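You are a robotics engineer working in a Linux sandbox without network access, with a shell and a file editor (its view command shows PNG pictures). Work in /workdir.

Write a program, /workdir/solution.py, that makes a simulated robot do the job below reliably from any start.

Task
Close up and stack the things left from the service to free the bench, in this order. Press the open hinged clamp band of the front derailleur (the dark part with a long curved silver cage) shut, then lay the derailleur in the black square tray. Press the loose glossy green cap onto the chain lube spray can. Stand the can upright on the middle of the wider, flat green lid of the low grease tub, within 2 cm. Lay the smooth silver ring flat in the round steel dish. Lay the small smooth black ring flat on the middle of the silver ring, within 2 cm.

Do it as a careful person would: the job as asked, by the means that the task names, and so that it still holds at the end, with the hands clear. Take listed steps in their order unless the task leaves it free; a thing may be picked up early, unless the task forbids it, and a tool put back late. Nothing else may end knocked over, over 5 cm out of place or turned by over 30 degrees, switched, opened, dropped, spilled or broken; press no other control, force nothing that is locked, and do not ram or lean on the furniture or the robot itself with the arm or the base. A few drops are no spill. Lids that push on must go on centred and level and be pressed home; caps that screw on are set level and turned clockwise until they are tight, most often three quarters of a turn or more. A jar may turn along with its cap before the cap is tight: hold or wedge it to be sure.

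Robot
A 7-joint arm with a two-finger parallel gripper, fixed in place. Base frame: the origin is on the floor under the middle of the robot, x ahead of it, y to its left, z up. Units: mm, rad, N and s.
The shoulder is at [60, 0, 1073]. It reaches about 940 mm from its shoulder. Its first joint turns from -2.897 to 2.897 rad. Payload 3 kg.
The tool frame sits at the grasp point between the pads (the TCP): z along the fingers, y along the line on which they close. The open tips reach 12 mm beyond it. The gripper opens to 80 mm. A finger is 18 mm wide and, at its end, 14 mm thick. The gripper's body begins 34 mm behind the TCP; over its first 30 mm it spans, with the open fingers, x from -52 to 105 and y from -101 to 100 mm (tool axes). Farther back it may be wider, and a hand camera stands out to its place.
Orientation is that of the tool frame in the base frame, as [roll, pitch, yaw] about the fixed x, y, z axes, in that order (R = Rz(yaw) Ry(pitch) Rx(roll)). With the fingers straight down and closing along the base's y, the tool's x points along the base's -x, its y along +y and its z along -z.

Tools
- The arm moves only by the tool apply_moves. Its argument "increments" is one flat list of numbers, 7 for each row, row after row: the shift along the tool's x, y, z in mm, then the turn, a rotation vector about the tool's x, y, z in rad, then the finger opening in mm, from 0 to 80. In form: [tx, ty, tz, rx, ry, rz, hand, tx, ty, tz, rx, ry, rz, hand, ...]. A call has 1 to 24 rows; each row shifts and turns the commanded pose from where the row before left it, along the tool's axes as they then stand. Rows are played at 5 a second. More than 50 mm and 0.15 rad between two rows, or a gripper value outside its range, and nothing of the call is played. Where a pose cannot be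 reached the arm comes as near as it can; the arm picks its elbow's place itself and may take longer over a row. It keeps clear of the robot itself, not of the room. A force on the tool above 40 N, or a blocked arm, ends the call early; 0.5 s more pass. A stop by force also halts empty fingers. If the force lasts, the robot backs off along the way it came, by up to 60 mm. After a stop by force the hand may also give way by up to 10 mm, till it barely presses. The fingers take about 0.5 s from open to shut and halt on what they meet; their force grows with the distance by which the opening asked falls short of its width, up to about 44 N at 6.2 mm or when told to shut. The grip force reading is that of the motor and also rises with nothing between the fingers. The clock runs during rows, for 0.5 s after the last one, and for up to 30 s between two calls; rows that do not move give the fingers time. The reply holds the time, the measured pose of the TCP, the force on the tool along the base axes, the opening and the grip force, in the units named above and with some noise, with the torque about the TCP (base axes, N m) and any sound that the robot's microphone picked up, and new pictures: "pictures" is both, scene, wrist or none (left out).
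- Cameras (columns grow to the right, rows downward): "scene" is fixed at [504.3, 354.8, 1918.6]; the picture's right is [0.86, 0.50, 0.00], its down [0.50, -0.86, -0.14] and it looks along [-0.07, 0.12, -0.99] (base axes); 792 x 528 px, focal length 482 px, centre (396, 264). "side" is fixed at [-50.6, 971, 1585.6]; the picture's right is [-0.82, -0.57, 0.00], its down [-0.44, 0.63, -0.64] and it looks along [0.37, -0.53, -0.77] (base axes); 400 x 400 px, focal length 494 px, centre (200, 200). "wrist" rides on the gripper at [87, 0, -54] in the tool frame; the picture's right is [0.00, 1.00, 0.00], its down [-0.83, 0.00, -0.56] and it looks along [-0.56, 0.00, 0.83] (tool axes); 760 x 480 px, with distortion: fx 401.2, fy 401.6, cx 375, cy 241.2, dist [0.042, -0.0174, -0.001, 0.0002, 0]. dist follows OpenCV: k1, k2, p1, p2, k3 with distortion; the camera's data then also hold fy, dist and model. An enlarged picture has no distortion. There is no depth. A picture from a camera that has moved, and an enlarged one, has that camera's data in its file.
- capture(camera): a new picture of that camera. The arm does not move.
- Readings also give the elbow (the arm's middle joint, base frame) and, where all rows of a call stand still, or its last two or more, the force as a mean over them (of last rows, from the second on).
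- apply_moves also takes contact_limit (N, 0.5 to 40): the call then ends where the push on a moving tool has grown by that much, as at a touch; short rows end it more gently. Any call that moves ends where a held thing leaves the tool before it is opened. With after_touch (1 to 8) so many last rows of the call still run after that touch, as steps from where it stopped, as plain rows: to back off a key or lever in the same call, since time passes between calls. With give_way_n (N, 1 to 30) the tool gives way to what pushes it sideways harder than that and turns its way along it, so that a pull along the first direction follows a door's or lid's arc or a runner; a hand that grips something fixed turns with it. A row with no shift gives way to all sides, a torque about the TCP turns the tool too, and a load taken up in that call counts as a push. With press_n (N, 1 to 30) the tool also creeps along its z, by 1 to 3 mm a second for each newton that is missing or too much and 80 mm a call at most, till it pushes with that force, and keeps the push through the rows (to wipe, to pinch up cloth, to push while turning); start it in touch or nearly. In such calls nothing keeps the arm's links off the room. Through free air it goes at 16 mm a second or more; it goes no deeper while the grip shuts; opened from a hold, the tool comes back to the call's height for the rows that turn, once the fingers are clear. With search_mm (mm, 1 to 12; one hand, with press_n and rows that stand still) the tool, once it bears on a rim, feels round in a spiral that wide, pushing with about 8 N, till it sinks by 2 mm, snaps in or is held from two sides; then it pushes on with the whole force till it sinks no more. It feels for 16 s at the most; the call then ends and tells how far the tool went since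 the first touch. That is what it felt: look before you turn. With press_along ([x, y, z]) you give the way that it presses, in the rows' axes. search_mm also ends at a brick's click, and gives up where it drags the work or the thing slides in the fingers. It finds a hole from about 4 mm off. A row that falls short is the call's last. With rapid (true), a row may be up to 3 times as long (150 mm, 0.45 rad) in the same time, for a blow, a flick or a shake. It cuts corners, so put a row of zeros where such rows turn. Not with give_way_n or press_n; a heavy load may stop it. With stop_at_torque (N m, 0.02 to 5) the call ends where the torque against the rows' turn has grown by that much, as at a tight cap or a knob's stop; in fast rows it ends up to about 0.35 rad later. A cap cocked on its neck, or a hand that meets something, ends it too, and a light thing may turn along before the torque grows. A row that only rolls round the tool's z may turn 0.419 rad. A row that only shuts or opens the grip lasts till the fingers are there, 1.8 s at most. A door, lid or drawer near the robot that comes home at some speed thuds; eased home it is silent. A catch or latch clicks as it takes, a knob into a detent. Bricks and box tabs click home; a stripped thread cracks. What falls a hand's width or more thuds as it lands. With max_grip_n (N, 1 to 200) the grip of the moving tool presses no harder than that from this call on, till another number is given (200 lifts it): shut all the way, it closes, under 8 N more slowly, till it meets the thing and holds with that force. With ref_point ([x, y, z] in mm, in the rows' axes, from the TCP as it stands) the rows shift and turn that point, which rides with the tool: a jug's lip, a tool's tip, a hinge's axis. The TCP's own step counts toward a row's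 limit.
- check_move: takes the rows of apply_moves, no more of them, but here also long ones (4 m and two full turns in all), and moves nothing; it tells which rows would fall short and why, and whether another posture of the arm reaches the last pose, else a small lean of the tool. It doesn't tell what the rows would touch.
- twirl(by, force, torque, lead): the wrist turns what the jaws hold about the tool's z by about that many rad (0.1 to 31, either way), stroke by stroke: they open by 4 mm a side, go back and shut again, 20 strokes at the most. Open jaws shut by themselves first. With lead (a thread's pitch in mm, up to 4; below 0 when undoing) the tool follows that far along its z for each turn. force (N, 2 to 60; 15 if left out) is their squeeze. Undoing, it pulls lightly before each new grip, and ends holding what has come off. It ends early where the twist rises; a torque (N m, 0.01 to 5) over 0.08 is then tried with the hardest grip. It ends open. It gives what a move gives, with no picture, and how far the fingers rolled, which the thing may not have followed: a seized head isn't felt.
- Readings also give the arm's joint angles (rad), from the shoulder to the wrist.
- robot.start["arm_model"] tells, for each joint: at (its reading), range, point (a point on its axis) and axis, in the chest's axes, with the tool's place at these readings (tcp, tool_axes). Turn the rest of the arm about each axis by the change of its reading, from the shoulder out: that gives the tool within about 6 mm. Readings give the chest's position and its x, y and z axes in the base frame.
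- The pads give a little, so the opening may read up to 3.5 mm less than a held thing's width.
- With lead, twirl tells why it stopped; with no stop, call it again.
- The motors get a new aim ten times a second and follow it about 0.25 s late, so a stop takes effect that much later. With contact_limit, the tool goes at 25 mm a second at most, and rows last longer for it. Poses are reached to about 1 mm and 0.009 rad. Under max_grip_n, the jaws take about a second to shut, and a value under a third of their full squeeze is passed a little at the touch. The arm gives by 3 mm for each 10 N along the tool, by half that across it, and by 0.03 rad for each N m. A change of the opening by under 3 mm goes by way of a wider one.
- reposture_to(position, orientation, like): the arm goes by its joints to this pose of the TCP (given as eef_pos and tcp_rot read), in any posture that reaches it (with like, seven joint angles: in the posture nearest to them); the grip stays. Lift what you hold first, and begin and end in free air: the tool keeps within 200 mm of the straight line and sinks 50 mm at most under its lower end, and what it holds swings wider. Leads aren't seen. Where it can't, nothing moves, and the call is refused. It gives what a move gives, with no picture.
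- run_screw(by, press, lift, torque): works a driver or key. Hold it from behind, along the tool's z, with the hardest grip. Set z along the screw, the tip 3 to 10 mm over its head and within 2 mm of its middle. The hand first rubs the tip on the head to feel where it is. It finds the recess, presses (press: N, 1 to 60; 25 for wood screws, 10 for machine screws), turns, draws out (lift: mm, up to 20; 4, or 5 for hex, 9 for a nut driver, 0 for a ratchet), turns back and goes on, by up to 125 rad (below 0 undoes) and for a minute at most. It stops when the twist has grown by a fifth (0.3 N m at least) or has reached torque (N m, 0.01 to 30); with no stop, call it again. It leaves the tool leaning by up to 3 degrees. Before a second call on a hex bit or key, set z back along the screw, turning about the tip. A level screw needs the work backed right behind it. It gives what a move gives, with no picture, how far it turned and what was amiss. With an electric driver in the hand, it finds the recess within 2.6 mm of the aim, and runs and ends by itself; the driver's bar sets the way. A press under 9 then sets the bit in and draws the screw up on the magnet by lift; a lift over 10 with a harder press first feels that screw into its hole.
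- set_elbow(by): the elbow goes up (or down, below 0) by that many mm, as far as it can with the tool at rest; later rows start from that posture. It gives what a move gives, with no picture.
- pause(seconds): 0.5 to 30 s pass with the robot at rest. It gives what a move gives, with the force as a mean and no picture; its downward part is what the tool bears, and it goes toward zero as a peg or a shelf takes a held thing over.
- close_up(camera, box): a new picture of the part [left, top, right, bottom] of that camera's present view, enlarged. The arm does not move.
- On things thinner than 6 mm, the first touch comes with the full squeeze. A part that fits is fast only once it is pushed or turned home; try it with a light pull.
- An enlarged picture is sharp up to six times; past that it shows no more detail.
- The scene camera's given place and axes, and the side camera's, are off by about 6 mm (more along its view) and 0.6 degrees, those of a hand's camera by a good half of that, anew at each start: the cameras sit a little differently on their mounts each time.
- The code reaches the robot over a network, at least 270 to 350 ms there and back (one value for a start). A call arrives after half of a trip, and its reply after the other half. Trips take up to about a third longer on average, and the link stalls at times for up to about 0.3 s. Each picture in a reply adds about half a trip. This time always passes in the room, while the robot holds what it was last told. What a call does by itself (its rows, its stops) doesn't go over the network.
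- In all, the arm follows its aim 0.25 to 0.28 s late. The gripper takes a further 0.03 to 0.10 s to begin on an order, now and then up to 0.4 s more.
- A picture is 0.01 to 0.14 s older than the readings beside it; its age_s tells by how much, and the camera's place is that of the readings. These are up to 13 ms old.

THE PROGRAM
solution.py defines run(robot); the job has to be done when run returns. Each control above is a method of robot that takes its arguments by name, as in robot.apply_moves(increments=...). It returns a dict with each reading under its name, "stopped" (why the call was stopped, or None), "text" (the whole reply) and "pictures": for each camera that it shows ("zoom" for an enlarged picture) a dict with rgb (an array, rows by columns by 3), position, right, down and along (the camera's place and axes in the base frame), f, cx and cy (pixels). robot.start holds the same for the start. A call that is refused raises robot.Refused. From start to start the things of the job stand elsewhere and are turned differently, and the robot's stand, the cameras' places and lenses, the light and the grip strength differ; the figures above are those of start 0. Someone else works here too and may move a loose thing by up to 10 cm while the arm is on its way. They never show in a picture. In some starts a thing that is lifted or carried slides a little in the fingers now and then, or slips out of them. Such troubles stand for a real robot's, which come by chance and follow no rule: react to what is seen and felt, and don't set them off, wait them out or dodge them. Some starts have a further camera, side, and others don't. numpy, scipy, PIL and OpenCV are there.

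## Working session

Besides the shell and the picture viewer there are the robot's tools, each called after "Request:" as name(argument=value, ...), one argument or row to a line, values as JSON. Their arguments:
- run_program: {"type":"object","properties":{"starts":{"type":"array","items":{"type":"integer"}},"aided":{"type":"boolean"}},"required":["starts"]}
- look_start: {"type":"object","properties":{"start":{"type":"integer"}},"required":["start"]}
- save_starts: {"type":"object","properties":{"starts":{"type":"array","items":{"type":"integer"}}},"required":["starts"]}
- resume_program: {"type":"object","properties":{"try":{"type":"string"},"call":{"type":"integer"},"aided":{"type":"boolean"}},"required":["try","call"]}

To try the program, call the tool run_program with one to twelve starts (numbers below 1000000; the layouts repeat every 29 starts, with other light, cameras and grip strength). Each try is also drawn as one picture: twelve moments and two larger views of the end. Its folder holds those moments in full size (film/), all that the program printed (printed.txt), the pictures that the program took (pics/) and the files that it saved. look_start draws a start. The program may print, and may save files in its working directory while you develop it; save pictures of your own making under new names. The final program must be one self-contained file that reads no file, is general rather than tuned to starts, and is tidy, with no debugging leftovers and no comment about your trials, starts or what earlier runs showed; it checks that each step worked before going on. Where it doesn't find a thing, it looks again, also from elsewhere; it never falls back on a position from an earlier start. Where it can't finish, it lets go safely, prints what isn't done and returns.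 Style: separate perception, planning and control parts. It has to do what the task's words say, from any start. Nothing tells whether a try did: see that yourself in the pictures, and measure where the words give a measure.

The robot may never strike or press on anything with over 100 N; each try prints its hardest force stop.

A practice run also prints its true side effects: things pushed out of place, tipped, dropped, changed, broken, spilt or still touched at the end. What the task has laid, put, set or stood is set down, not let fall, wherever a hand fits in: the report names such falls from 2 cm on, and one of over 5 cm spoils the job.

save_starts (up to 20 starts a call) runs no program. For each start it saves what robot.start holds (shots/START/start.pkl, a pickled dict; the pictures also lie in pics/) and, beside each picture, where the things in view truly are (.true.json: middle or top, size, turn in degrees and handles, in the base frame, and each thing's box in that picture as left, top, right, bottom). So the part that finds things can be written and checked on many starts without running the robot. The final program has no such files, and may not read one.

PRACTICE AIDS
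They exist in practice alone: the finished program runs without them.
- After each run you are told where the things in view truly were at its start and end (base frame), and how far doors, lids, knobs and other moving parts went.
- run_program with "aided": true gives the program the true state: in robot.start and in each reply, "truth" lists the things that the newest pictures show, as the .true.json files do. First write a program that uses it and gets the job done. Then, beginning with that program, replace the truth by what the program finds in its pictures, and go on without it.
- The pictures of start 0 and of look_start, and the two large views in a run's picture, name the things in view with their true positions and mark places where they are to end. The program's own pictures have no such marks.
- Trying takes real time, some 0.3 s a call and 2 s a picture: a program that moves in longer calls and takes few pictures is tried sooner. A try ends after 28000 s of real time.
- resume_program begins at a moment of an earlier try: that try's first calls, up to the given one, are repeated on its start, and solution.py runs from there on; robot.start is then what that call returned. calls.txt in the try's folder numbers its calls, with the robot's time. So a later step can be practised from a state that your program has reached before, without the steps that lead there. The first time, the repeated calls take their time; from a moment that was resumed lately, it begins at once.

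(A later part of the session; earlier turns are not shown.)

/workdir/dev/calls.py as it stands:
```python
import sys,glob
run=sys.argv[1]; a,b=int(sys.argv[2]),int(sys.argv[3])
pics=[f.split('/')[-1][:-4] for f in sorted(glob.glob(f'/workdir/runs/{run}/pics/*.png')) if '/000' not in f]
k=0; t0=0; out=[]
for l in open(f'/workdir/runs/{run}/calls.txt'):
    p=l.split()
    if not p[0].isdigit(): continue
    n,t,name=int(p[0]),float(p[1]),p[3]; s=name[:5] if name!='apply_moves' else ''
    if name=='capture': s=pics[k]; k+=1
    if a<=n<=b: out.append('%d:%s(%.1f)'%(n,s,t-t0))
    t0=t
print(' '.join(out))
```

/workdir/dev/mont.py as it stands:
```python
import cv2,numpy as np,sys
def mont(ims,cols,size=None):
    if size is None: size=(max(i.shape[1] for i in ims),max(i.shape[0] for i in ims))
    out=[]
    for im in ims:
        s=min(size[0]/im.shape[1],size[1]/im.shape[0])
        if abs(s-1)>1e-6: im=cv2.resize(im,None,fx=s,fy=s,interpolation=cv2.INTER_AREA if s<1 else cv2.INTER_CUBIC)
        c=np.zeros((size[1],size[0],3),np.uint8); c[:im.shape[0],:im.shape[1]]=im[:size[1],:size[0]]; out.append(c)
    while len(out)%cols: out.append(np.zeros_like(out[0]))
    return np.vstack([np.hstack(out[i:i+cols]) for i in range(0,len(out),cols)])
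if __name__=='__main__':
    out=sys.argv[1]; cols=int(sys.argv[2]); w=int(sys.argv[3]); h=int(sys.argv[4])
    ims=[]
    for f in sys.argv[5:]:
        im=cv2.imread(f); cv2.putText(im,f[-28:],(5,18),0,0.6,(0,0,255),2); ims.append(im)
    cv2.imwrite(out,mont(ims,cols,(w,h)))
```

Request:
run_program(
  starts=[118,119,120,121,122,123,124,125,126,127,128,129],
)

```text
start 118: the program ran to its end; ended at 572 s after 233 calls; force stops 0; side effects: none; picture: runs/049_start118/film.png
truly, at the start (base frame, mm): derailleur clamp band middle [518.0, -469.0, 798.0], turned to 100.0 degrees (shut 0.0, open 100.0); front derailleur middle [510.0, -513.0, 778.0], turned -153.0 degrees; gear tray top [443.0, -692.0, 763.0], turned 127.0 degrees; chain lube can middle [946.0, 64.0, 841.0], turned 96.0 degrees; grease tub lid middle [817.0, -166.0, 802.0], turned -135.0 degrees; headset cup middle [600.0, -425.0, 766.0], turned 5.0 degrees; parts dish top [610.0, -233.0, 774.0], turned -119.0 degrees; headset spacer middle [478.0, -400.0, 765.0], turned 24.0 degrees; derailleur cage middle [473.0, -515.0, 802.0], slid to -0.0 (shut 0.0, open 12.0); derailleur cable arm middle [519.0, -600.0, 798.0], turned to -0.0 degrees (shut 0.0, open 25.0); jockey wheel middle [474.0, -633.0, 767.0], turned -113.0 degrees
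truly, at the end (base frame, mm): derailleur clamp band middle [427.0, -673.0, 790.0], turned to 0.2 degrees (shut 0.0, open 100.0); front derailleur middle [435.0, -699.0, 782.0], turned -74.0 degrees; gear tray top [443.0, -692.0, 763.0], turned 127.0 degrees; chain lube can middle [818.0, -165.0, 890.0], turned 51.0 degrees; grease tub lid middle [817.0, -166.0, 802.0], turned -135.0 degrees; headset cup middle [610.0, -234.0, 780.0], turned 20.0 degrees; parts dish top [610.0, -233.0, 774.0], turned -119.0 degrees; headset spacer middle [610.0, -232.0, 791.0], turned 37.0 degrees; lid middle [818.0, -165.0, 962.0], turned -76.0 degrees; grease tub middle [817.0, -166.0, 782.0], turned -135.0 degrees; steel parts dish middle [610.0, -233.0, 781.0], turned -119.0 degrees; tyre lever middle [926.0, -273.0, 764.0], turned -51.0 degrees; tyre lever middle [956.0, -251.0, 764.0], turned -44.0 degrees; bell lever middle [1021.0, -147.0, 777.0], turned to -0.0 degrees (shut 0.0, open 20.0); tyre lever middle [986.0, -229.0, 764.0], turned -37.0 degrees; left pedal middle [785.0, -389.0, 772.0], turned -123.0 degrees
truly, parts that move: derailleur clamp band turns from 0 (shut) to 100 (open) degrees: 100 at the start, -0 to 100 on the way, 0.2 at the end; derailleur cage slides from 0 (shut) to 12 (open) mm: -0 at the start, -0 to -0 on the way, -0 at the end; derailleur cable arm turns from 0 (shut) to 25 (open) degrees: -0 at the start, -0 to -0 on the way, -0 at the end; left pedal spindle turns from 0 (shut) to 360 (open) degrees: -0 at the start, -0 to -0 on the way, -0 at the end; bell lever turns from 0 (shut) to 20 (open) degrees: -0 at the start, -0 to -0 on the way, -0 at the end; lamp key slides from 0 (shut) to 2 (open) mm: -0 at the start, -0 to -0 on the way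, -0 at the end; kickstand foot slides from 0 (shut) to 40 (open) mm: 0 at the start, 0 to 0 on the way, 0 at the end; kickstand lock collar turns from 0 (shut) to 180 (open) degrees: -0 at the start, -0 to -0 on the way, -0 at the end
lay the black ring on the silver ring: the fingers did not close on the black ring
All steps are done.

start 119: the program ran to its end; ended at 538 s after 218 calls; force stops 0; side effects: none; picture: runs/049_start119/film.png
truly, at the start (base frame, mm): derailleur clamp band middle [742.0, -6.0, 798.0], turned to 100.0 degrees (shut 0.0, open 100.0); front derailleur middle [706.0, -31.0, 778.0], turned 163.0 degrees; gear tray top [791.0, -240.0, 763.0], turned 170.0 degrees; chain lube can middle [561.0, 667.0, 841.0], turned 141.0 degrees; grease tub lid middle [695.0, 460.0, 802.0], turned -90.0 degrees; headset cup middle [507.0, 118.0, 766.0], turned -84.0 degrees; parts dish top [662.0, 312.0, 774.0], turned -4.0 degrees; headset spacer middle [506.0, -51.0, 765.0], turned 81.0 degrees; derailleur cable arm middle [652.0, -100.0, 798.0], turned to -0.0 degrees (shut 0.0, open 25.0); derailleur cage middle [678.0, -7.0, 802.0], slid to -0.0 (shut 0.0, open 12.0); jockey wheel middle [774.0, -176.0, 767.0], turned -70.0 degrees
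truly, at the end (base frame, mm): derailleur clamp band middle [763.0, -272.0, 790.0], turned to 0.0 degrees (shut 0.0, open 100.0); front derailleur middle [784.0, -254.0, 782.0], turned 40.0 degrees; gear tray top [791.0, -240.0, 763.0], turned 170.0 degrees; chain lube can middle [696.0, 460.0, 890.0], turned 126.0 degrees; grease tub lid middle [695.0, 460.0, 802.0], turned -90.0 degrees; headset cup middle [662.0, 313.0, 780.0], turned -54.0 degrees; parts dish top [662.0, 312.0, 774.0], turned -4.0 degrees; headset spacer middle [662.0, 314.0, 791.0], turned 74.0 degrees; lid middle [696.0, 460.0, 962.0], turned -31.0 degrees; grease tub middle [695.0, 460.0, 782.0], turned -90.0 degrees; steel parts dish middle [662.0, 312.0, 781.0], turned -4.0 degrees; tyre lever middle [848.0, 462.0, 764.0], turned -6.0 degrees; tyre lever middle [854.0, 498.0, 764.0], turned 1.0 degrees; tyre lever middle [860.0, 535.0, 764.0], turned 8.0 degrees; left pedal middle [830.0, 280.0, 772.0], turned -78.0 degrees; bell lever middle [826.0, 617.0, 777.0], turned to -0.0 degrees (shut 0.0, open 20.0)
truly, parts that move: derailleur clamp band turns from 0 (shut) to 100 (open) degrees: 100 at the start, -0 to 100 on the way, 0 at the end; derailleur cable arm turns from 0 (shut) to 25 (open) degrees: -0 at the start, -0 to -0 on the way, -0 at the end; derailleur cage slides from 0 (shut) to 12 (open) mm: -0 at the start, -0 to -0 on the way, -0 at the end; kickstand foot slides from 0 (shut) to 40 (open) mm: 0 at the start, 0 to 0 on the way, 0 at the end; kickstand lock collar turns from 0 (shut) to 180 (open) degrees: -0 at the start, -0 to -0 on the way, -0 at the end; left pedal spindle turns from 0 (shut) to 360 (open) degrees: -0 at the start, -0 to -0 on the way, -0 at the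 end; bell lever turns from 0 (shut) to 20 (open) degrees: -0 at the start, -0 to -0 on the way, -0 at the end; lamp key slides from 0 (shut) to 2 (open) mm: -0 at the start, -0 to -0 on the way, -0 at the end
All steps are done.

start 120: the program ran to its end; ended at 544 s after 228 calls; force stops 0; side effects: none; picture: runs/049_start120/film.png
truly, at the start (base frame, mm): derailleur clamp band middle [517.0, 486.0, 798.0], turned to 100.0 degrees (shut 0.0, open 100.0); front derailleur middle [494.0, 448.0, 778.0], turned -173.0 degrees; gear tray top [718.0, 312.0, 763.0], turned 145.0 degrees; chain lube can middle [11.0, 847.0, 841.0], turned 28.0 degrees; grease tub lid middle [166.0, 746.0, 802.0], turned -45.0 degrees; headset cup middle [384.0, 395.0, 766.0], turned 43.0 degrees; parts dish top [215.0, 526.0, 774.0], turned -127.0 degrees; headset spacer middle [390.0, 573.0, 765.0], turned 163.0 degrees; steel parts dish middle [215.0, 526.0, 781.0], turned -127.0 degrees; derailleur cage middle [458.0, 459.0, 802.0], slid to -0.0 (shut 0.0, open 12.0); derailleur cable arm middle [472.0, 363.0, 798.0], turned to -0.0 degrees (shut 0.0, open 25.0); lid middle [85.0, 636.0, 783.0], turned -45.0 degrees
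truly, at the end (base frame, mm): derailleur clamp band middle [703.0, 296.0, 790.0], turned to -0.0 degrees (shut 0.0, open 100.0); front derailleur middle [728.0, 308.0, 782.0], turned 25.0 degrees; gear tray top [718.0, 312.0, 763.0], turned 145.0 degrees; chain lube can middle [166.0, 747.0, 890.0], turned 13.0 degrees; grease tub lid middle [166.0, 746.0, 802.0], turned -45.0 degrees; headset cup middle [216.0, 526.0, 780.0], turned 72.0 degrees; parts dish top [215.0, 526.0, 774.0], turned -127.0 degrees; headset spacer middle [217.0, 526.0, 791.0], turned 178.0 degrees; lid middle [166.0, 747.0, 962.0], turned 15.0 degrees; grease tub middle [166.0, 746.0, 782.0], turned -45.0 degrees; tyre lever middle [273.0, 856.0, 764.0], turned 39.0 degrees; steel parts dish middle [215.0, 526.0, 781.0], turned -127.0 degrees; tyre lever middle [251.0, 886.0, 764.0], turned 46.0 degrees; left pedal middle [389.0, 714.0, 772.0], turned -33.0 degrees; tyre lever middle [229.0, 916.0, 764.0], turned 53.0 degrees; bicycle bell middle [168.0, 996.0, 782.0], turned -25.0 degrees
truly, parts that move: derailleur clamp band turns from 0 (shut) to 100 (open) degrees: 100 at the start, -0 to 100 on the way, -0 at the end; derailleur cage slides from 0 (shut) to 12 (open) mm: -0 at the start, -0 to -0 on the way, -0 at the end; derailleur cable arm turns from 0 (shut) to 25 (open) degrees: -0 at the start, -0 to -0 on the way, -0 at the end; left pedal spindle turns from 0 (shut) to 360 (open) degrees: -0 at the start, -0 to -0 on the way, -0 at the end; right pedal spindle turns from 0 (shut) to 360 (open) degrees: -0 at the start, -0 to -0 on the way, -0 at the end; bell lever turns from 0 (shut) to 20 (open) degrees: -0 at the start, -0 to -0 on the way, -0 at the end; kickstand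 foot slides from 0 (shut) to 40 (open) mm: 0 at the start, 0 to 0 on the way, 0 at the end; kickstand lock collar turns from 0 (shut) to 180 (open) degrees: -0 at the start, -0 to -0 on the way, -0 at the end
All steps are done.

start 121: the program ran to its end; ended at 510 s after 214 calls; force stops 0; side effects: none; picture: runs/049_start121/film.png
truly, at the start (base frame, mm): derailleur clamp band middle [650.0, 389.0, 798.0], turned to 100.0 degrees (shut 0.0, open 100.0); front derailleur middle [607.0, 376.0, 778.0], turned 145.0 degrees; gear tray top [799.0, 319.0, 763.0], turned -145.0 degrees; chain lube can middle [21.0, 803.0, 841.0], turned 5.0 degrees; grease tub lid middle [237.0, 746.0, 802.0], turned -45.0 degrees; headset cup middle [389.0, 365.0, 766.0], turned -134.0 degrees; parts dish top [341.0, 501.0, 774.0], turned 152.0 degrees; headset spacer middle [497.0, 353.0, 765.0], turned -170.0 degrees; derailleur cable arm middle [535.0, 327.0, 798.0], turned to -0.0 degrees (shut 0.0, open 25.0); steel parts dish middle [341.0, 501.0, 781.0], turned 152.0 degrees; derailleur cage middle [588.0, 407.0, 802.0], slid to -0.0 (shut 0.0, open 12.0)
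truly, at the end (base frame, mm): derailleur clamp band middle [789.0, 265.0, 790.0], turned to -0.0 degrees (shut 0.0, open 100.0); front derailleur middle [796.0, 291.0, 782.0], turned 75.0 degrees; gear tray top [799.0, 319.0, 763.0], turned -145.0 degrees; chain lube can middle [238.0, 747.0, 890.0], turned -10.0 degrees; grease tub lid middle [237.0, 746.0, 802.0], turned -45.0 degrees; headset cup middle [340.0, 499.0, 780.0], turned -119.0 degrees; parts dish top [341.0, 501.0, 774.0], turned 152.0 degrees; headset spacer middle [341.0, 500.0, 791.0], turned -155.0 degrees; lid middle [238.0, 747.0, 962.0], turned 120.0 degrees; grease tub middle [237.0, 746.0, 782.0], turned -45.0 degrees; tyre lever middle [344.0, 856.0, 764.0], turned 39.0 degrees; tyre lever middle [322.0, 886.0, 764.0], turned 46.0 degrees; left pedal middle [460.0, 714.0, 772.0], turned -33.0 degrees; tyre lever middle [300.0, 916.0, 764.0], turned 53.0 degrees; bell lever middle [218.0, 950.0, 777.0], turned to -0.0 degrees (shut 0.0, open 20.0); steel parts dish middle [341.0, 501.0, 781.0], turned 152.0 degrees
truly, parts that move: derailleur clamp band turns from 0 (shut) to 100 (open) degrees: 100 at the start, -0 to 100 on the way, -0 at the end; derailleur cable arm turns from 0 (shut) to 25 (open) degrees: -0 at the start, -0 to -0 on the way, -0 at the end; derailleur cage slides from 0 (shut) to 12 (open) mm: -0 at the start, -0 to -0 on the way, -0 at the end; left pedal spindle turns from 0 (shut) to 360 (open) degrees: -0 at the start, -0 to -0 on the way, -0 at the end; right pedal spindle turns from 0 (shut) to 360 (open) degrees: -0 at the start, -0 to -0 on the way, -0 at the end; bell lever turns from 0 (shut) to 20 (open) degrees: -0 at the start, -0 to -0 on the way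, -0 at the end; lamp key slides from 0 (shut) to 2 (open) mm: -0 at the start, -0 to -0 on the way, -0 at the end; kickstand foot slides from 0 (shut) to 40 (open) mm: 0 at the start, 0 to 0 on the way, 0 at the end
All steps are done.

start 122: the program ran to its end; ended at 564 s after 240 calls; force stops 0; side effects: none; picture: runs/049_start122/film.png
truly, at the start (base frame, mm): derailleur clamp band middle [466.0, 218.0, 798.0], turned to 100.0 degrees (shut 0.0, open 100.0); front derailleur middle [509.0, 227.0, 778.0], turned -40.0 degrees; gear tray top [747.0, 199.0, 763.0], turned 49.0 degrees; chain lube can middle [9.0, 740.0, 841.0], turned 146.0 degrees; grease tub lid middle [202.0, 569.0, 802.0], turned -45.0 degrees; headset cup middle [429.0, 160.0, 766.0], turned 101.0 degrees; parts dish top [281.0, 373.0, 774.0], turned 162.0 degrees; headset spacer middle [457.0, 326.0, 765.0], turned -117.0 degrees; derailleur cage middle [526.0, 194.0, 802.0], slid to -0.0 (shut 0.0, open 12.0); derailleur cable arm middle [586.0, 269.0, 798.0], turned to -0.0 degrees (shut 0.0, open 25.0)
truly, at the end (base frame, mm): derailleur clamp band middle [732.0, 217.0, 790.0], turned to 0.5 degrees (shut 0.0, open 100.0); front derailleur middle [740.0, 191.0, 782.0], turned -71.0 degrees; gear tray top [747.0, 199.0, 763.0], turned 49.0 degrees; chain lube can middle [199.0, 569.0, 890.0], turned 131.0 degrees; grease tub lid middle [202.0, 569.0, 802.0], turned -45.0 degrees; headset cup middle [279.0, 371.0, 780.0], turned 156.0 degrees; parts dish top [281.0, 373.0, 774.0], turned 163.0 degrees; headset spacer middle [280.0, 373.0, 791.0], turned -102.0 degrees; lid middle [199.0, 569.0, 962.0], turned -43.0 degrees; grease tub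 middle [202.0, 569.0, 782.0], turned -45.0 degrees; tyre lever middle [308.0, 679.0, 764.0], turned 39.0 degrees; tyre lever middle [286.0, 709.0, 764.0], turned 46.0 degrees; bell lever middle [183.0, 773.0, 777.0], turned to -0.0 degrees (shut 0.0, open 20.0); tyre lever middle [265.0, 739.0, 764.0], turned 53.0 degrees; steel parts dish middle [281.0, 373.0, 781.0], turned 163.0 degrees; bicycle bell middle [204.0, 819.0, 782.0], turned -25.0 degrees
truly, parts that move: derailleur clamp band turns from 0 (shut) to 100 (open) degrees: 100 at the start, -0 to 100 on the way, 0.5 at the end; derailleur cage slides from 0 (shut) to 12 (open) mm: -0 at the start, -0 to -0 on the way, -0 at the end; derailleur cable arm turns from 0 (shut) to 25 (open) degrees: -0 at the start, -0 to -0 on the way, -0 at the end; left pedal spindle turns from 0 (shut) to 360 (open) degrees: -0 at the start, -0 to -0 on the way, -0 at the end; bell lever turns from 0 (shut) to 20 (open) degrees: -0 at the start, -0 to -0 on the way, -0 at the end; lamp key slides from 0 (shut) to 2 (open) mm: -0 at the start, -0 to -0 on the way, -0 at the end; kickstand foot slides from 0 (shut) to 40 (open) mm: 0 at the start, 0 to 0 on the way, 0 at the end
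lay the silver ring in the dish: the fingers did not close on the silver ring
All steps are done.

start 123: the program ran to its end; ended at 556 s after 235 calls; force stops 0; side effects: none; picture: runs/049_start123/film.png
truly, at the start (base frame, mm): derailleur clamp band middle [579.0, 505.0, 798.0], turned to 100.0 degrees (shut 0.0, open 100.0); front derailleur middle [539.0, 488.0, 778.0], turned 151.0 degrees; gear tray top [703.0, 403.0, 763.0], turned 148.0 degrees; chain lube can middle [101.0, 868.0, 841.0], turned -33.0 degrees; grease tub lid middle [201.0, 781.0, 802.0], turned -45.0 degrees; headset cup middle [423.0, 403.0, 766.0], turned -135.0 degrees; parts dish top [293.0, 633.0, 774.0], turned -45.0 degrees; headset spacer middle [346.0, 497.0, 765.0], turned 90.0 degrees; derailleur cable arm middle [471.0, 432.0, 798.0], turned to -0.0 degrees (shut 0.0, open 25.0); derailleur cage middle [516.0, 517.0, 802.0], slid to -0.0 (shut 0.0, open 12.0)
truly, at the end (base frame, mm): derailleur clamp band middle [706.0, 368.0, 790.0], turned to 0.1 degrees (shut 0.0, open 100.0); front derailleur middle [693.0, 392.0, 782.0], turned 117.0 degrees; gear tray top [703.0, 403.0, 763.0], turned 148.0 degrees; chain lube can middle [202.0, 782.0, 890.0], turned -48.0 degrees; grease tub lid middle [201.0, 781.0, 802.0], turned -45.0 degrees; headset cup middle [293.0, 634.0, 780.0], turned -92.0 degrees; parts dish top [293.0, 633.0, 774.0], turned -45.0 degrees; headset spacer middle [293.0, 635.0, 791.0], turned 105.0 degrees; lid middle [202.0, 782.0, 962.0], turned 30.0 degrees; grease tub middle [201.0, 781.0, 782.0], turned -45.0 degrees; steel parts dish middle [293.0, 633.0, 781.0], turned -45.0 degrees; left pedal middle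 [424.0, 750.0, 772.0], turned -33.0 degrees; tyre lever middle [308.0, 891.0, 764.0], turned 39.0 degrees; left pedal spindle middle [471.0, 719.0, 772.0], turned to -0.0 degrees (shut 0.0, open 360.0); tyre lever middle [286.0, 921.0, 764.0], turned 46.0 degrees; tyre lever middle [264.0, 951.0, 764.0], turned 53.0 degrees
truly, parts that move: derailleur clamp band turns from 0 (shut) to 100 (open) degrees: 100 at the start, -0 to 100 on the way, 0.1 at the end; derailleur cable arm turns from 0 (shut) to 25 (open) degrees: -0 at the start, -0 to -0 on the way, -0 at the end; derailleur cage slides from 0 (shut) to 12 (open) mm: -0 at the start, -0 to -0 on the way, -0 at the end; left pedal spindle turns from 0 (shut) to 360 (open) degrees: -0 at the start, -0 to -0 on the way, -0 at the end; right pedal spindle turns from 0 (shut) to 360 (open) degrees: -0 at the start, -0 to -0 on the way, -0 at the end; bell lever turns from 0 (shut) to 20 (open) degrees: -0 at the start, -0 to -0 on the way, -0 at the end; kickstand foot slides from 0 (shut) to 40 (open) mm: 0 at the start, 0 to 0 on the way, 0 at the end; kickstand lock collar turns from 0 (shut) to 180 (open) degrees: -0 at the start, -0 to -0 on the way, -0 at the end
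lay the silver ring in the dish: stopped in row 13: the held thing left the tool; the commanded pose is now the measured one
All steps are done.

start 124: the program ran to its end; ended at 585 s after 250 calls; force stops 0; side effects: none; picture: runs/049_start124/film.png
truly, at the start (base frame, mm): derailleur clamp band middle [650.0, 343.0, 798.0], turned to 100.0 degrees (shut 0.0, open 100.0); front derailleur middle [643.0, 299.0, 778.0], turned -151.0 degrees; gear tray top [835.0, 213.0, 763.0], turned -145.0 degrees; chain lube can middle [101.0, 786.0, 841.0], turned 116.0 degrees; grease tub lid middle [272.0, 640.0, 802.0], turned -45.0 degrees; headset cup middle [437.0, 269.0, 766.0], turned 65.0 degrees; parts dish top [436.0, 461.0, 774.0], turned -146.0 degrees; headset spacer middle [347.0, 357.0, 765.0], turned 33.0 degrees; lid middle [191.0, 530.0, 783.0], turned -45.0 degrees; grease tub middle [272.0, 640.0, 782.0], turned -45.0 degrees; steel parts dish middle [436.0, 461.0, 781.0], turned -146.0 degrees
truly, at the end (base frame, mm): derailleur clamp band middle [817.0, 198.0, 790.0], turned to -0.0 degrees (shut 0.0, open 100.0); front derailleur middle [844.0, 205.0, 782.0], turned 15.0 degrees; gear tray top [835.0, 213.0, 763.0], turned -145.0 degrees; chain lube can middle [272.0, 641.0, 890.0], turned 101.0 degrees; grease tub lid middle [272.0, 640.0, 802.0], turned -45.0 degrees; headset cup middle [436.0, 459.0, 780.0], turned 101.0 degrees; parts dish top [436.0, 461.0, 774.0], turned -146.0 degrees; headset spacer middle [434.0, 462.0, 791.0], turned 33.0 degrees; lid middle [272.0, 641.0, 962.0], turned 121.0 degrees; grease tub middle [272.0, 640.0, 782.0], turned -45.0 degrees; tyre lever middle [379.0,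 750.0, 764.0], turned 39.0 degrees; tyre lever middle [357.0, 780.0, 764.0], turned 46.0 degrees; tyre lever middle [335.0, 810.0, 764.0], turned 53.0 degrees; steel parts dish middle [436.0, 461.0, 781.0], turned -146.0 degrees; left pedal middle [495.0, 608.0, 772.0], turned -33.0 degrees; bicycle bell middle [274.0, 890.0, 782.0], turned -25.0 degrees
truly, parts that move: derailleur clamp band turns from 0 (shut) to 100 (open) degrees: 100 at the start, -0 to 100 on the way, -0 at the end; left pedal spindle turns from 0 (shut) to 360 (open) degrees: -0 at the start, -0 to -0 on the way, -0 at the end; bell lever turns from 0 (shut) to 20 (open) degrees: -0 at the start, -0 to -0 on the way, -0 at the end; lamp key slides from 0 (shut) to 2 (open) mm: -0 at the start, -0 to -0 on the way, -0 at the end; derailleur cage slides from 0 (shut) to 12 (open) mm: -0 at the start, -0 to -0 on the way, -0 at the end; derailleur cable arm turns from 0 (shut) to 25 (open) degrees: -0 at the start, -0 to -0 on the way, -0 at the end; kickstand foot slides from 0 (shut) to 40 (open) mm: 0 at the start, 0 to 0 on the way, 0 at the end; kickstand lock collar turns from 0 (shut) to 180 (open) degrees: -0 at the start, -0 to -0 on the way, -0 at the end
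All steps are done.

start 125: the program ran to its end; ended at 770 s after 324 calls; force stops 0; side effects: none; picture: runs/049_start125/film.png
truly, at the start (base frame, mm): derailleur clamp band middle [604.0, 461.0, 798.0], turned to 100.0 degrees (shut 0.0, open 100.0); front derailleur middle [566.0, 438.0, 778.0], turned 158.0 degrees; gear tray top [785.0, 344.0, 763.0], turned -158.0 degrees; chain lube can middle [152.0, 886.0, 841.0], turned 96.0 degrees; grease tub lid middle [237.0, 746.0, 802.0], turned -45.0 degrees; headset cup middle [465.0, 552.0, 766.0], turned -71.0 degrees; parts dish top [350.0, 612.0, 774.0], turned 134.0 degrees; headset spacer middle [343.0, 423.0, 765.0], turned 172.0 degrees; lid middle [155.0, 636.0, 783.0], turned -45.0 degrees
truly, at the end (base frame, mm): derailleur clamp band middle [761.0, 298.0, 790.0], turned to 0.1 degrees (shut 0.0, open 100.0); front derailleur middle [774.0, 322.0, 782.0], turned 62.0 degrees; gear tray top [785.0, 344.0, 763.0], turned -158.0 degrees; chain lube can middle [237.0, 746.0, 890.0], turned 65.0 degrees; grease tub lid middle [237.0, 746.0, 802.0], turned -45.0 degrees; headset cup middle [349.0, 613.0, 780.0], turned -41.0 degrees; parts dish top [350.0, 612.0, 774.0], turned 134.0 degrees; headset spacer middle [350.0, 589.0, 788.0], turned -168.0 degrees
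truly, parts that move: derailleur clamp band turns from 0 (shut) to 100 (open) degrees: 100 at the start, -0 to 100 on the way, 0.1 at the end; derailleur cable arm turns from 0 (shut) to 25 (open) degrees: -0 at the start, -0 to -0 on the way, -0 at the end; derailleur cage slides from 0 (shut) to 12 (open) mm: -0 at the start, -0 to -0 on the way, -0 at the end; left pedal spindle turns from 0 (shut) to 360 (open) degrees: -0 at the start, -0 to -0 on the way, -0 at the end; bell lever turns from 0 (shut) to 20 (open) degrees: -0 at the start, -0 to -0 on the way, -0 at the end; lamp key slides from 0 (shut) to 2 (open) mm: -0 at the start, -0 to -0 on the way, -0 at the end; kickstand foot slides from 0 (shut) to 40 (open) mm: 0 at the start, 0 to 0 on the way, 0 at the end; kickstand lock collar turns from 0 (shut) to 180 (open) degrees: -0 at the start, -0 to -0 on the way, -0 at the end
lay the black ring on the silver ring: stopped in row 13: the held thing left the tool; the commanded pose is now the measured one
Stopping: the black ring was not found
Not done: lay the black ring on the silver ring

start 126: the program ran to its end; ended at 500 s after 156 calls; force stops 0; side effects: lubricant can tipped; lubricant can was dropped, not set down; picture: runs/049_start126/film.png
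truly, at the start (base frame, mm): derailleur clamp band middle [537.0, 388.0, 799.0], turned to 100.0 degrees (shut 0.0, open 100.0); front derailleur middle [538.0, 432.0, 779.0], turned 37.0 degrees; gear tray top [713.0, 335.0, 763.0], turned -69.0 degrees; chain lube can middle [142.0, 856.0, 841.0], turned -41.0 degrees; grease tub lid middle [201.0, 781.0, 802.0], turned -45.0 degrees; headset cup middle [398.0, 632.0, 766.0], turned 130.0 degrees; parts dish top [269.0, 551.0, 774.0], turned -54.0 degrees; headset spacer middle [393.0, 464.0, 765.0], turned 50.0 degrees; steel parts dish middle [269.0, 551.0, 781.0], turned -54.0 degrees; lid middle [120.0, 672.0, 783.0], turned -45.0 degrees; derailleur cable arm middle [515.0, 516.0, 797.0], turned to -0.0 degrees (shut 0.0, open 25.0)
truly, at the end (base frame, mm): derailleur clamp band middle [724.0, 312.0, 790.0], turned to 0.0 degrees (shut 0.0, open 100.0); front derailleur middle [723.0, 340.0, 782.0], turned 91.0 degrees; gear tray top [714.0, 335.0, 763.0], turned -69.0 degrees; chain lube can middle [39.0, 904.0, 793.0], turned -115.0 degrees; grease tub lid middle [201.0, 781.0, 802.0], turned -45.0 degrees; headset cup middle [398.0, 632.0, 766.0], turned 130.0 degrees; parts dish top [269.0, 551.0, 774.0], turned -54.0 degrees; headset spacer middle [393.0, 464.0, 765.0], turned 50.0 degrees; grease tub middle [201.0, 781.0, 782.0], turned -45.0 degrees; tyre lever middle [308.0, 891.0, 764.0], turned 39.0 degrees; tyre lever middle [286.0, 921.0, 764.0], turned 46.0 degrees; tyre lever middle [264.0, 951.0, 764.0], turned 53.0 degrees; bell lever middle [182.0, 986.0, 777.0], turned to -0.0 degrees (shut 0.0, open 20.0); left pedal middle [424.0, 750.0, 772.0], turned -33.0 degrees; steel parts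 dish middle [269.0, 551.0, 781.0], turned -54.0 degrees; bicycle bell middle [204.0, 1031.0, 782.0], turned -25.0 degrees
truly, parts that move: derailleur clamp band turns from 0 (shut) to 100 (open) degrees: 100 at the start, -0 to 100 on the way, 0 at the end; derailleur cable arm turns from 0 (shut) to 25 (open) degrees: -0 at the start, -0 to -0 on the way, -0 at the end; derailleur cage slides from 0 (shut) to 12 (open) mm: -0 at the start, -0 to -0 on the way, -0 at the end; left pedal spindle turns from 0 (shut) to 360 (open) degrees: -0 at the start, -0 to -0 on the way, -0 at the end; bell lever turns from 0 (shut) to 20 (open) degrees: -0 at the start, -0 to -0 on the way, -0 at the end; kickstand foot slides from 0 (shut) to 40 (open) mm: 0 at the start, 0 to 0 on the way, 0 at the end; kickstand lock collar turns from 0 (shut) to 180 (open) degrees: -0 at the start, -0 to -0 on the way, -0 at the end; lamp key slides from 0 (shut) to 2 (open) mm: -0 at the start, -0 to -0 on the way, -0 at the end
stand the can on the grease tub: stopped in row 1: the held thing left the tool; the commanded pose is now the measured one
stand the can on the grease tub: the arm cannot both take and place the capped spray can
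stand the can on the grease tub: the arm cannot both take and place the capped spray can
stand the can on the grease tub: the arm cannot both take and place the capped spray can
stand the can on the grease tub: the arm cannot both take and place the capped spray can
stand the can on the grease tub: the arm cannot both take and place the capped spray can
Not done: stand the can on the grease tub; lay the silver ring in the dish; lay the black ring on the silver ring

start 127: the program ran to its end; ended at 555 s after 227 calls; force stops 0; side effects: none; picture: runs/049_start127/film.png
truly, at the start (base frame, mm): derailleur clamp band middle [639.0, -108.0, 798.0], turned to 100.0 degrees (shut 0.0, open 100.0); front derailleur middle [627.0, -65.0, 778.0], turned 53.0 degrees; gear tray top [767.0, -252.0, 763.0], turned -4.0 degrees; chain lube can middle [470.0, 676.0, 841.0], turned 86.0 degrees; grease tub lid middle [645.0, 410.0, 802.0], turned -90.0 degrees; headset cup middle [663.0, 168.0, 766.0], turned 158.0 degrees; parts dish top [519.0, 213.0, 774.0], turned 23.0 degrees; headset spacer middle [494.0, -33.0, 765.0], turned 73.0 degrees; derailleur cable arm middle [580.0, 9.0, 798.0], turned to -0.0 degrees (shut 0.0, open 25.0); derailleur cage middle [659.0, -47.0, 802.0], slid to -0.0 (shut 0.0, open 12.0)
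truly, at the end (base frame, mm): derailleur clamp band middle [788.0, -218.0, 790.0], turned to 0.3 degrees (shut 0.0, open 100.0); front derailleur middle [769.0, -237.0, 782.0], turned -135.0 degrees; gear tray top [768.0, -252.0, 763.0], turned -4.0 degrees; chain lube can middle [646.0, 411.0, 890.0], turned 56.0 degrees; grease tub lid middle [645.0, 410.0, 802.0], turned -90.0 degrees; headset cup middle [518.0, 212.0, 780.0], turned 173.0 degrees; parts dish top [519.0, 213.0, 774.0], turned 23.0 degrees; headset spacer middle [518.0, 211.0, 791.0], turned 103.0 degrees; lid middle [646.0, 411.0, 962.0], turned 45.0 degrees; grease tub middle [645.0, 410.0, 782.0], turned -90.0 degrees; tyre lever middle [798.0, 412.0, 764.0], turned -6.0 degrees; tyre lever middle [804.0, 449.0, 764.0], turned 1.0 degrees; bell lever middle [776.0, 568.0, 777.0], turned to -0.0 degrees (shut 0.0, open 20.0); tyre lever middle [810.0, 485.0, 764.0], turned 8.0 degrees; bicycle bell middle [824.0, 585.0, 782.0], turned -70.0 degrees; steel parts dish middle [519.0, 213.0, 781.0], turned 23.0 degrees
truly, parts that move: derailleur clamp band turns from 0 (shut) to 100 (open) degrees: 100 at the start, -0 to 100 on the way, 0.3 at the end; derailleur cable arm turns from 0 (shut) to 25 (open) degrees: -0 at the start, -0 to -0 on the way, -0 at the end; derailleur cage slides from 0 (shut) to 12 (open) mm: -0 at the start, -0 to -0 on the way, -0 at the end; left pedal spindle turns from 0 (shut) to 360 (open) degrees: -0 at the start, -0 to -0 on the way, -0 at the end; kickstand foot slides from 0 (shut) to 40 (open) mm: 0 at the start, 0 to 0 on the way, 0 at the end; bell lever turns from 0 (shut) to 20 (open) degrees: -0 at the start, -0 to -0 on the way, -0 at the end; kickstand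 lock collar turns from 0 (shut) to 180 (open) degrees: -0 at the start, -0 to -0 on the way, -0 at the end; lamp key slides from 0 (shut) to 2 (open) mm: -0 at the start, -0 to -0 on the way, -0 at the end
All steps are done.

start 128: the program ran to its end; ended at 913 s after 323 calls; force stops 0; side effects: none; picture: runs/049_start128/film.png
truly, at the start (base frame, mm): derailleur clamp band middle [598.0, 232.0, 798.0], turned to 100.0 degrees (shut 0.0, open 100.0); front derailleur middle [642.0, 234.0, 778.0], turned -50.0 degrees; gear tray top [834.0, 81.0, 763.0], turned -47.0 degrees; chain lube can middle [182.0, 687.0, 841.0], turned 140.0 degrees; grease tub lid middle [343.0, 499.0, 802.0], turned -45.0 degrees; headset cup middle [576.0, 281.0, 766.0], turned -36.0 degrees; parts dish top [406.0, 307.0, 774.0], turned 40.0 degrees; headset spacer middle [538.0, 173.0, 765.0], turned 50.0 degrees; derailleur cage middle [653.0, 198.0, 802.0], slid to -0.0 (shut 0.0, open 12.0)
truly, at the end (base frame, mm): derailleur clamp band middle [816.0, 90.0, 790.0], turned to -0.0 degrees (shut 0.0, open 100.0); front derailleur middle [843.0, 95.0, 782.0], turned 12.0 degrees; gear tray top [835.0, 81.0, 763.0], turned -47.0 degrees; chain lube can middle [182.0, 687.0, 841.0], turned 140.0 degrees; grease tub lid middle [343.0, 499.0, 802.0], turned -45.0 degrees; headset cup middle [576.0, 281.0, 766.0], turned -36.0 degrees; parts dish top [406.0, 307.0, 774.0], turned 40.0 degrees; headset spacer middle [538.0, 173.0, 765.0], turned 50.0 degrees; derailleur cage middle [879.0, 88.0, 806.0], slid to -0.0 (shut 0.0, open 12.0); jockey wheel middle [810.0, 19.0, 767.0], turned 73.0 degrees; gear tray middle [835.0, 81.0, 777.0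], turned -47.0 degrees; jockey wheel middle [758.0, 66.0, 767.0], turned 53.0 degrees; derailleur cable arm middle [856.0, 182.0, 802.0], turned to -0.0 degrees (shut 0.0, open 25.0); saddle middle [1060.0, -100.0, 793.0], turned -122.0 degrees; 16-tooth sprocket middle [735.0, 297.0, 761.0], turned -45.0 degrees; kickstand foot middle [1106.0, 109.0, 771.0], slid to 0.0 (shut 0.0, open 40.0)
truly, parts that move: derailleur clamp band turns from 0 (shut) to 100 (open) degrees: 100 at the start, -0 to 100 on the way, -0 at the end; derailleur cage slides from 0 (shut) to 12 (open) mm: -0 at the start, -0 to -0 on the way, -0 at the end; left pedal spindle turns from 0 (shut) to 360 (open) degrees: -0 at the start, -0 to -0 on the way, -0 at the end; derailleur cable arm turns from 0 (shut) to 25 (open) degrees: -0 at the start, -0 to -0 on the way, -0 at the end; bell lever turns from 0 (shut) to 20 (open) degrees: -0 at the start, -0 to -0 on the way, -0 at the end; right pedal spindle turns from 0 (shut) to 360 (open) degrees: -0 at the start, -0 to -0 on the way, -0 at the end; lamp key slides from 0 (shut) to 2 (open) mm: -0 at the start, -0 to -0 on the way, -0 at the end; kickstand foot slides from 0 (shut) to 40 (open) mm: 0 at the start, 0 to 0 on the way, 0 at the end
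press the cap onto the can: stopped in row 11: the held thing left the tool; the commanded pose is now the measured one
press the cap onto the can: the arm has no clear way to the green cap
press the cap onto the can: the arm has no clear way to the green cap
press the cap onto the can: the arm has no clear way to the green cap
press the cap onto the can: the arm cannot both take and place the green cap
press the cap onto the can: the arm has no clear way to the green cap
Not done: press the cap onto the can; stand the can on the grease tub; lay the silver ring in the dish; lay the black ring on the silver ring

start 129: the program ran to its end; ended at 531 s after 220 calls; force stops 0; side effects: none; picture: runs/049_start129/film.png
truly, at the start (base frame, mm): derailleur clamp band middle [515.0, 440.0, 798.0], turned to 100.0 degrees (shut 0.0, open 100.0); front derailleur middle [558.0, 445.0, 778.0], turned -45.0 degrees; gear tray top [753.0, 405.0, 763.0], turned -43.0 degrees; chain lube can middle [92.0, 771.0, 841.0], turned 29.0 degrees; grease tub lid middle [237.0, 817.0, 802.0], turned -45.0 degrees; headset cup middle [523.0, 559.0, 766.0], turned 39.0 degrees; parts dish top [363.0, 657.0, 774.0], turned -19.0 degrees; headset spacer middle [474.0, 477.0, 765.0], turned 13.0 degrees; lid middle [156.0, 707.0, 783.0], turned -45.0 degrees
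truly, at the end (base frame, mm): derailleur clamp band middle [736.0, 413.0, 790.0], turned to -0.0 degrees (shut 0.0, open 100.0); front derailleur middle [762.0, 421.0, 782.0], turned 16.0 degrees; gear tray top [753.0, 405.0, 763.0], turned -43.0 degrees; chain lube can middle [238.0, 817.0, 890.0], turned 74.0 degrees; grease tub lid middle [237.0, 817.0, 802.0], turned -45.0 degrees; headset cup middle [363.0, 657.0, 780.0], turned 54.0 degrees; parts dish top [363.0, 657.0, 774.0], turned -19.0 degrees; headset spacer middle [363.0, 658.0, 791.0], turned 14.0 degrees; lid middle [238.0, 817.0, 962.0], turned 0.0 degrees; grease tub middle [237.0, 817.0, 782.0], turned -45.0 degrees; steel parts dish middle [363.0, 657.0, 781.0], turned -19.0 degrees; tyre lever middle [344.0, 926.0, 764.0], turned 39.0 degrees; tyre lever middle [322.0, 956.0, 764.0], turned 46.0 degrees; left pedal middle [460.0, 785.0, 772.0], turned -33.0 degrees; bell lever middle [218.0, 1021.0, 777.0], turned to -0.0 degrees (shut 0.0, open 20.0); tyre lever middle [300.0, 986.0, 764.0], turned 53.0 degrees
truly, parts that move: derailleur clamp band turns from 0 (shut) to 100 (open) degrees: 100 at the start, -0 to 100 on the way, -0 at the end; derailleur cage slides from 0 (shut) to 12 (open) mm: -0 at the start, -0 to -0 on the way, -0 at the end; left pedal spindle turns from 0 (shut) to 360 (open) degrees: -0 at the start, -0 to -0 on the way, -0 at the end; derailleur cable arm turns from 0 (shut) to 25 (open) degrees: -0 at the start, -0 to -0 on the way, -0 at the end; bell lever turns from 0 (shut) to 20 (open) degrees: -0 at the start, -0 to -0 on the way, -0 at the end; kickstand foot slides from 0 (shut) to 40 (open) mm: 0 at the start, 0 to 0 on the way, 0 at the end; kickstand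 lock collar turns from 0 (shut) to 180 (open) degrees: -0 at the start, -0 to -0 on the way, -0 at the end; right pedal spindle turns from 0 (shut) to 360 (open) degrees: -0 at the start, -0 to -0 on the way, -0 at the end
lay the black ring on the silver ring: stopped in row 5: the held thing left the tool; the commanded pose is now the measured one
All steps are done.
```

```bash
cd /workdir; python dev/calls.py 049_start125 190 260; echo; python dev/calls.py 049_start126 120 160; echo; python dev/calls.py 049_start128 90 330; ls runs/049_start126/film
```

```text
190:(2.7) 191:(1.0) 192:227_wrist(0.3) 193:(4.2) 194:(3.5) 195:231_wrist(0.3) 196:(3.4) 197:(1.8) 198:(2.7) 199:(1.4) 200:(2.1) 201:(2.2) 202:(4.1) 203:pause(2.9) 204:(2.2) 205:241_wrist(0.4) 206:(9.3) 207:(1.0) 208:245_wrist(0.4) 209:246_scene(4.5) 210:(3.3) 211:(1.1) 212:249_wrist(0.3) 213:(5.1) 214:(2.4) 215:(1.1) 216:253_wrist(0.3) 217:254_side(4.3) 218:(2.6) 219:(1.8) 220:(1.2) 221:258_wrist(0.4) 222:(8.7) 223:(3.4) 224:repos(1.6) 225:(1.1) 226:264_wrist(0.3) 227:(4.9) 228:(1.1) 229:267_wrist(0.3) 230:(3.2) 231:(5.7) 232:(4.4) 233:set_e(1.4) 234:repos(1.8) 235:(1.0) 236:275_scene(0.4) 237:(2.8) 238:(3.8) 239:(1.1) 240:279_wrist(0.3) 241:(4.9) 242:281_wrist(0.3) 243:282_side(4.5) 244:(3.4) 245:(1.2) 246:(1.1) 247:286_wrist(0.3) 248:(9.0) 249:(1.0) 250:set_e(1.2) 251:repos(2.2) 252:(1.0) 253:293_wrist(0.4) 254:(3.3) 255:(5.6) 256:(4.5) 257:set_e(1.3) 258:repos(1.8) 259:(1.0) 260:(1.1)

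120:(3.9) 121:repos(1.6) 122:(1.0) 123:150_wrist(0.4) 124:(3.3) 125:(1.5) 126:153_wrist(0.3) 127:(11.4) 128:(1.0) 129:(1.7) 130:158_wrist(0.3) 131:(2.8) 132:(1.1) 133:(2.8) 134:(3.0) 135:(1.4) 136:(2.1) 137:(2.1) 138:(1.1) 139:pause(2.8) 140:(1.1) 141:(6.4) 142:(1.0) 143:(1.1) 144:173_wrist(0.3) 145:pause(22.8) 146:(1.0) 147:177_wrist(0.4) 148:pause(23.0) 149:180_wrist(0.4) 150:pause(21.9) 151:183_wrist(0.4) 152:pause(25.1) 153:186_wrist(0.4) 154:pause(24.4) 155:189_wrist(0.4) 156:pause(7.9)

90:113_wrist(0.4) 91:(6.0) 92:(1.1) 93:116_wrist(0.3) 94:(3.4) 95:(3.2) 96:120_wrist(0.4) 97:(3.0) 98:(1.1) 99:(2.8) 100:(2.5) 101:(1.5) 102:(2.1) 103:(4.0) 104:pause(2.8) 105:(1.5) 106:(5.7) 107:(1.9) 108:repos(1.7) 109:(1.0) 110:136_wrist(0.3) 111:(8.8) 112:(1.8) 113:repos(1.6) 114:(1.1) 115:142_wrist(0.3) 116:(8.4) 117:(1.1) 118:145_wrist(0.3) 119:(5.8) 120:(1.1) 121:149_wrist(0.5) 122:150_scene(6.8) 123:(6.4) 124:152_wrist(0.4) 125:(5.9) 126:(1.2) 127:(1.1) 128:156_wrist(0.3) 129:157_side(4.3) 130:(6.2) 131:(1.0) 132:161_wrist(0.4) 133:(6.1) 134:(1.1) 135:164_wrist(0.3) 136:(7.1) 137:repos(1.6) 138:(1.1) 139:169_wrist(0.4) 140:repos(8.3) 141:(5.8) 142:(2.9) 143:(1.0) 144:175_scene(0.3) 145:(11.2) 146:(2.5) 147:(1.1) 148:179_wrist(0.4) 149:(5.4) 150:181_wrist(0.3) 151:183_side(5.7) 152:(5.6) 153:(1.0) 154:186_wrist(0.3) 155:(21.7) 156:repos(1.8) 157:(3.1) 158:(1.1) 159:192_wrist(0.3) 160:(10.0) 161:(1.5) 162:(1.1) 163:196_wrist(0.3) 164:197_scene(5.9) 165:(7.0) 166:(1.1) 167:200_wrist(0.3) 168:(5.9) 169:(1.1) 170:203_wrist(0.3) 171:(5.3) 172:(5.9) 173:(3.0) 174:(2.1) 175:(2.9) 176:210_wrist(0.3) 177:(6.2) 178:(3.9) 179:(1.1) 180:214_wrist(0.3) 181:215_scene(3.6) 182:(5.3) 183:(1.1) 184:218_wrist(0.3) 185:(3.7) 186:(3.0) 187:221_wrist(0.6) 188:pause(6.0) 189:(2.3) 190:(5.9) 191:(1.2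) 192:repos(1.6) 193:(1.2) 194:229_wrist(0.3) 195:(7.5) 196:(1.2) 197:repos(1.7) 198:(1.0) 199:234_wrist(0.3) 200:(5.6) 201:(1.0) 202:237_wrist(0.5) 203:(3.7) 204:(1.3) 205:(1.0) 206:241_wrist(0.3) 207:243_scene(2.8) 208:(4.4) 209:245_wrist(0.4) 210:(13.6) 211:repos(1.5) 212:(2.5) 213:249_wrist(0.3) 214:(5.5) 215:(1.9) 216:(1.0) 217:254_wrist(0.4) 218:255_scene(3.4) 219:256_side(4.0) 220:(5.2) 221:(1.8) 222:(1.2) 223:260_wrist(0.3) 224:pause(6.4) 225:(1.1) 226:(5.7) 227:(1.1) 228:repos(1.8) 229:(1.0) 230:267_wrist(0.3) 231:(8.4) 232:(1.4) 233:repos(1.8) 234:(1.1) 235:273_wrist(0.3) 236:(4.8) 237:(1.1) 238:276_wrist(0.3) 239:(16.0) 240:(3.0) 241:(1.3) 242:280_wrist(0.4) 243:(6.3) 244:(1.7) 245:(1.1) 246:285_wrist(0.3) 247:(4.7) 248:(3.1) 249:288_wrist(0.3) 250:(7.4) 251:(1.0) 252:291_wrist(0.4) 253:(5.0) 254:(3.1) 255:294_wrist(0.4) 256:(5.2) 257:(1.5) 258:(1.0) 259:298_wrist(0.4) 260:pause(6.5) 261:(5.7) 262:repos(1.8) 263:(1.1) 264:304_wrist(0.3) 265:(8.4) 266:(1.1) 267:repos(1.6) 268:(1.1) 269:309_wrist(0.3) 270:(6.8) 271:(1.1) 272:312_wrist(0.3) 273:pause(12.1) 274:(1.2) 275:(5.7) 276:(1.1) 277:(1.0) 278:319_wrist(0.4) 279:(8.3) 280:(1.1) 281:322_wrist(0.3) 282:(5.2) 283:(3.6) 284:repos(1.7) 285:(1.1) 286:327_wrist(0.3) 287:(5.0) 288:(1.0) 289:330_wrist(0.5) 290:331_scene(6.4) 291:(6.2) 292:(1.1) 293:334_wrist(0.4) 294:(6.1) 295:(1.9) 296:(2.7) 297:338_wrist(0.4) 298:(4.9) 299:(1.3) 300:(1.0) 301:342_wrist(0.4) 302:(6.5) 303:(2.6) 304:345_wrist(0.3) 305:(5.5) 306:(3.5) 307:(2.6) 308:350_wrist(0.4) 309:(4.9) 310:(1.3) 311:(1.2) 312:354_wrist(0.4) 313:355_scene(2.8) 314:356_side(2.6) 315:(5.1) 316:(1.0) 317:359_wrist(0.3) 318:pause(5.2) 319:(5.7) 320:repos(1.9) 321:(1.0) 322:364_wrist(0.4) 323:pause(4.7)
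00_0s.png
01_41s.png
02_59s.png
03_95s.png
04_126s.png
05_155s.png
06_195s.png
07_236s.png
08_279s.png
09_358s.png
10_441s.png
11_500s.png
```

```bash
cd /workdir && python dev/mont.py view/m1.png 2 760 480 runs/049_start125/pics/241_wrist.png runs/049_start125/pics/245_wrist.png runs/049_start126/pics/173_wrist.png runs/049_start126/pics/158_wrist.png && python dev/mont.py view/m2.png 3 570 360 runs/049_start128/pics/{120_wrist,149_wrist,150_scene,152_wrist,218_wrist,221_wrist,245_wrist,249_wrist,260_wrist}.png
```

```text
(no output)
```

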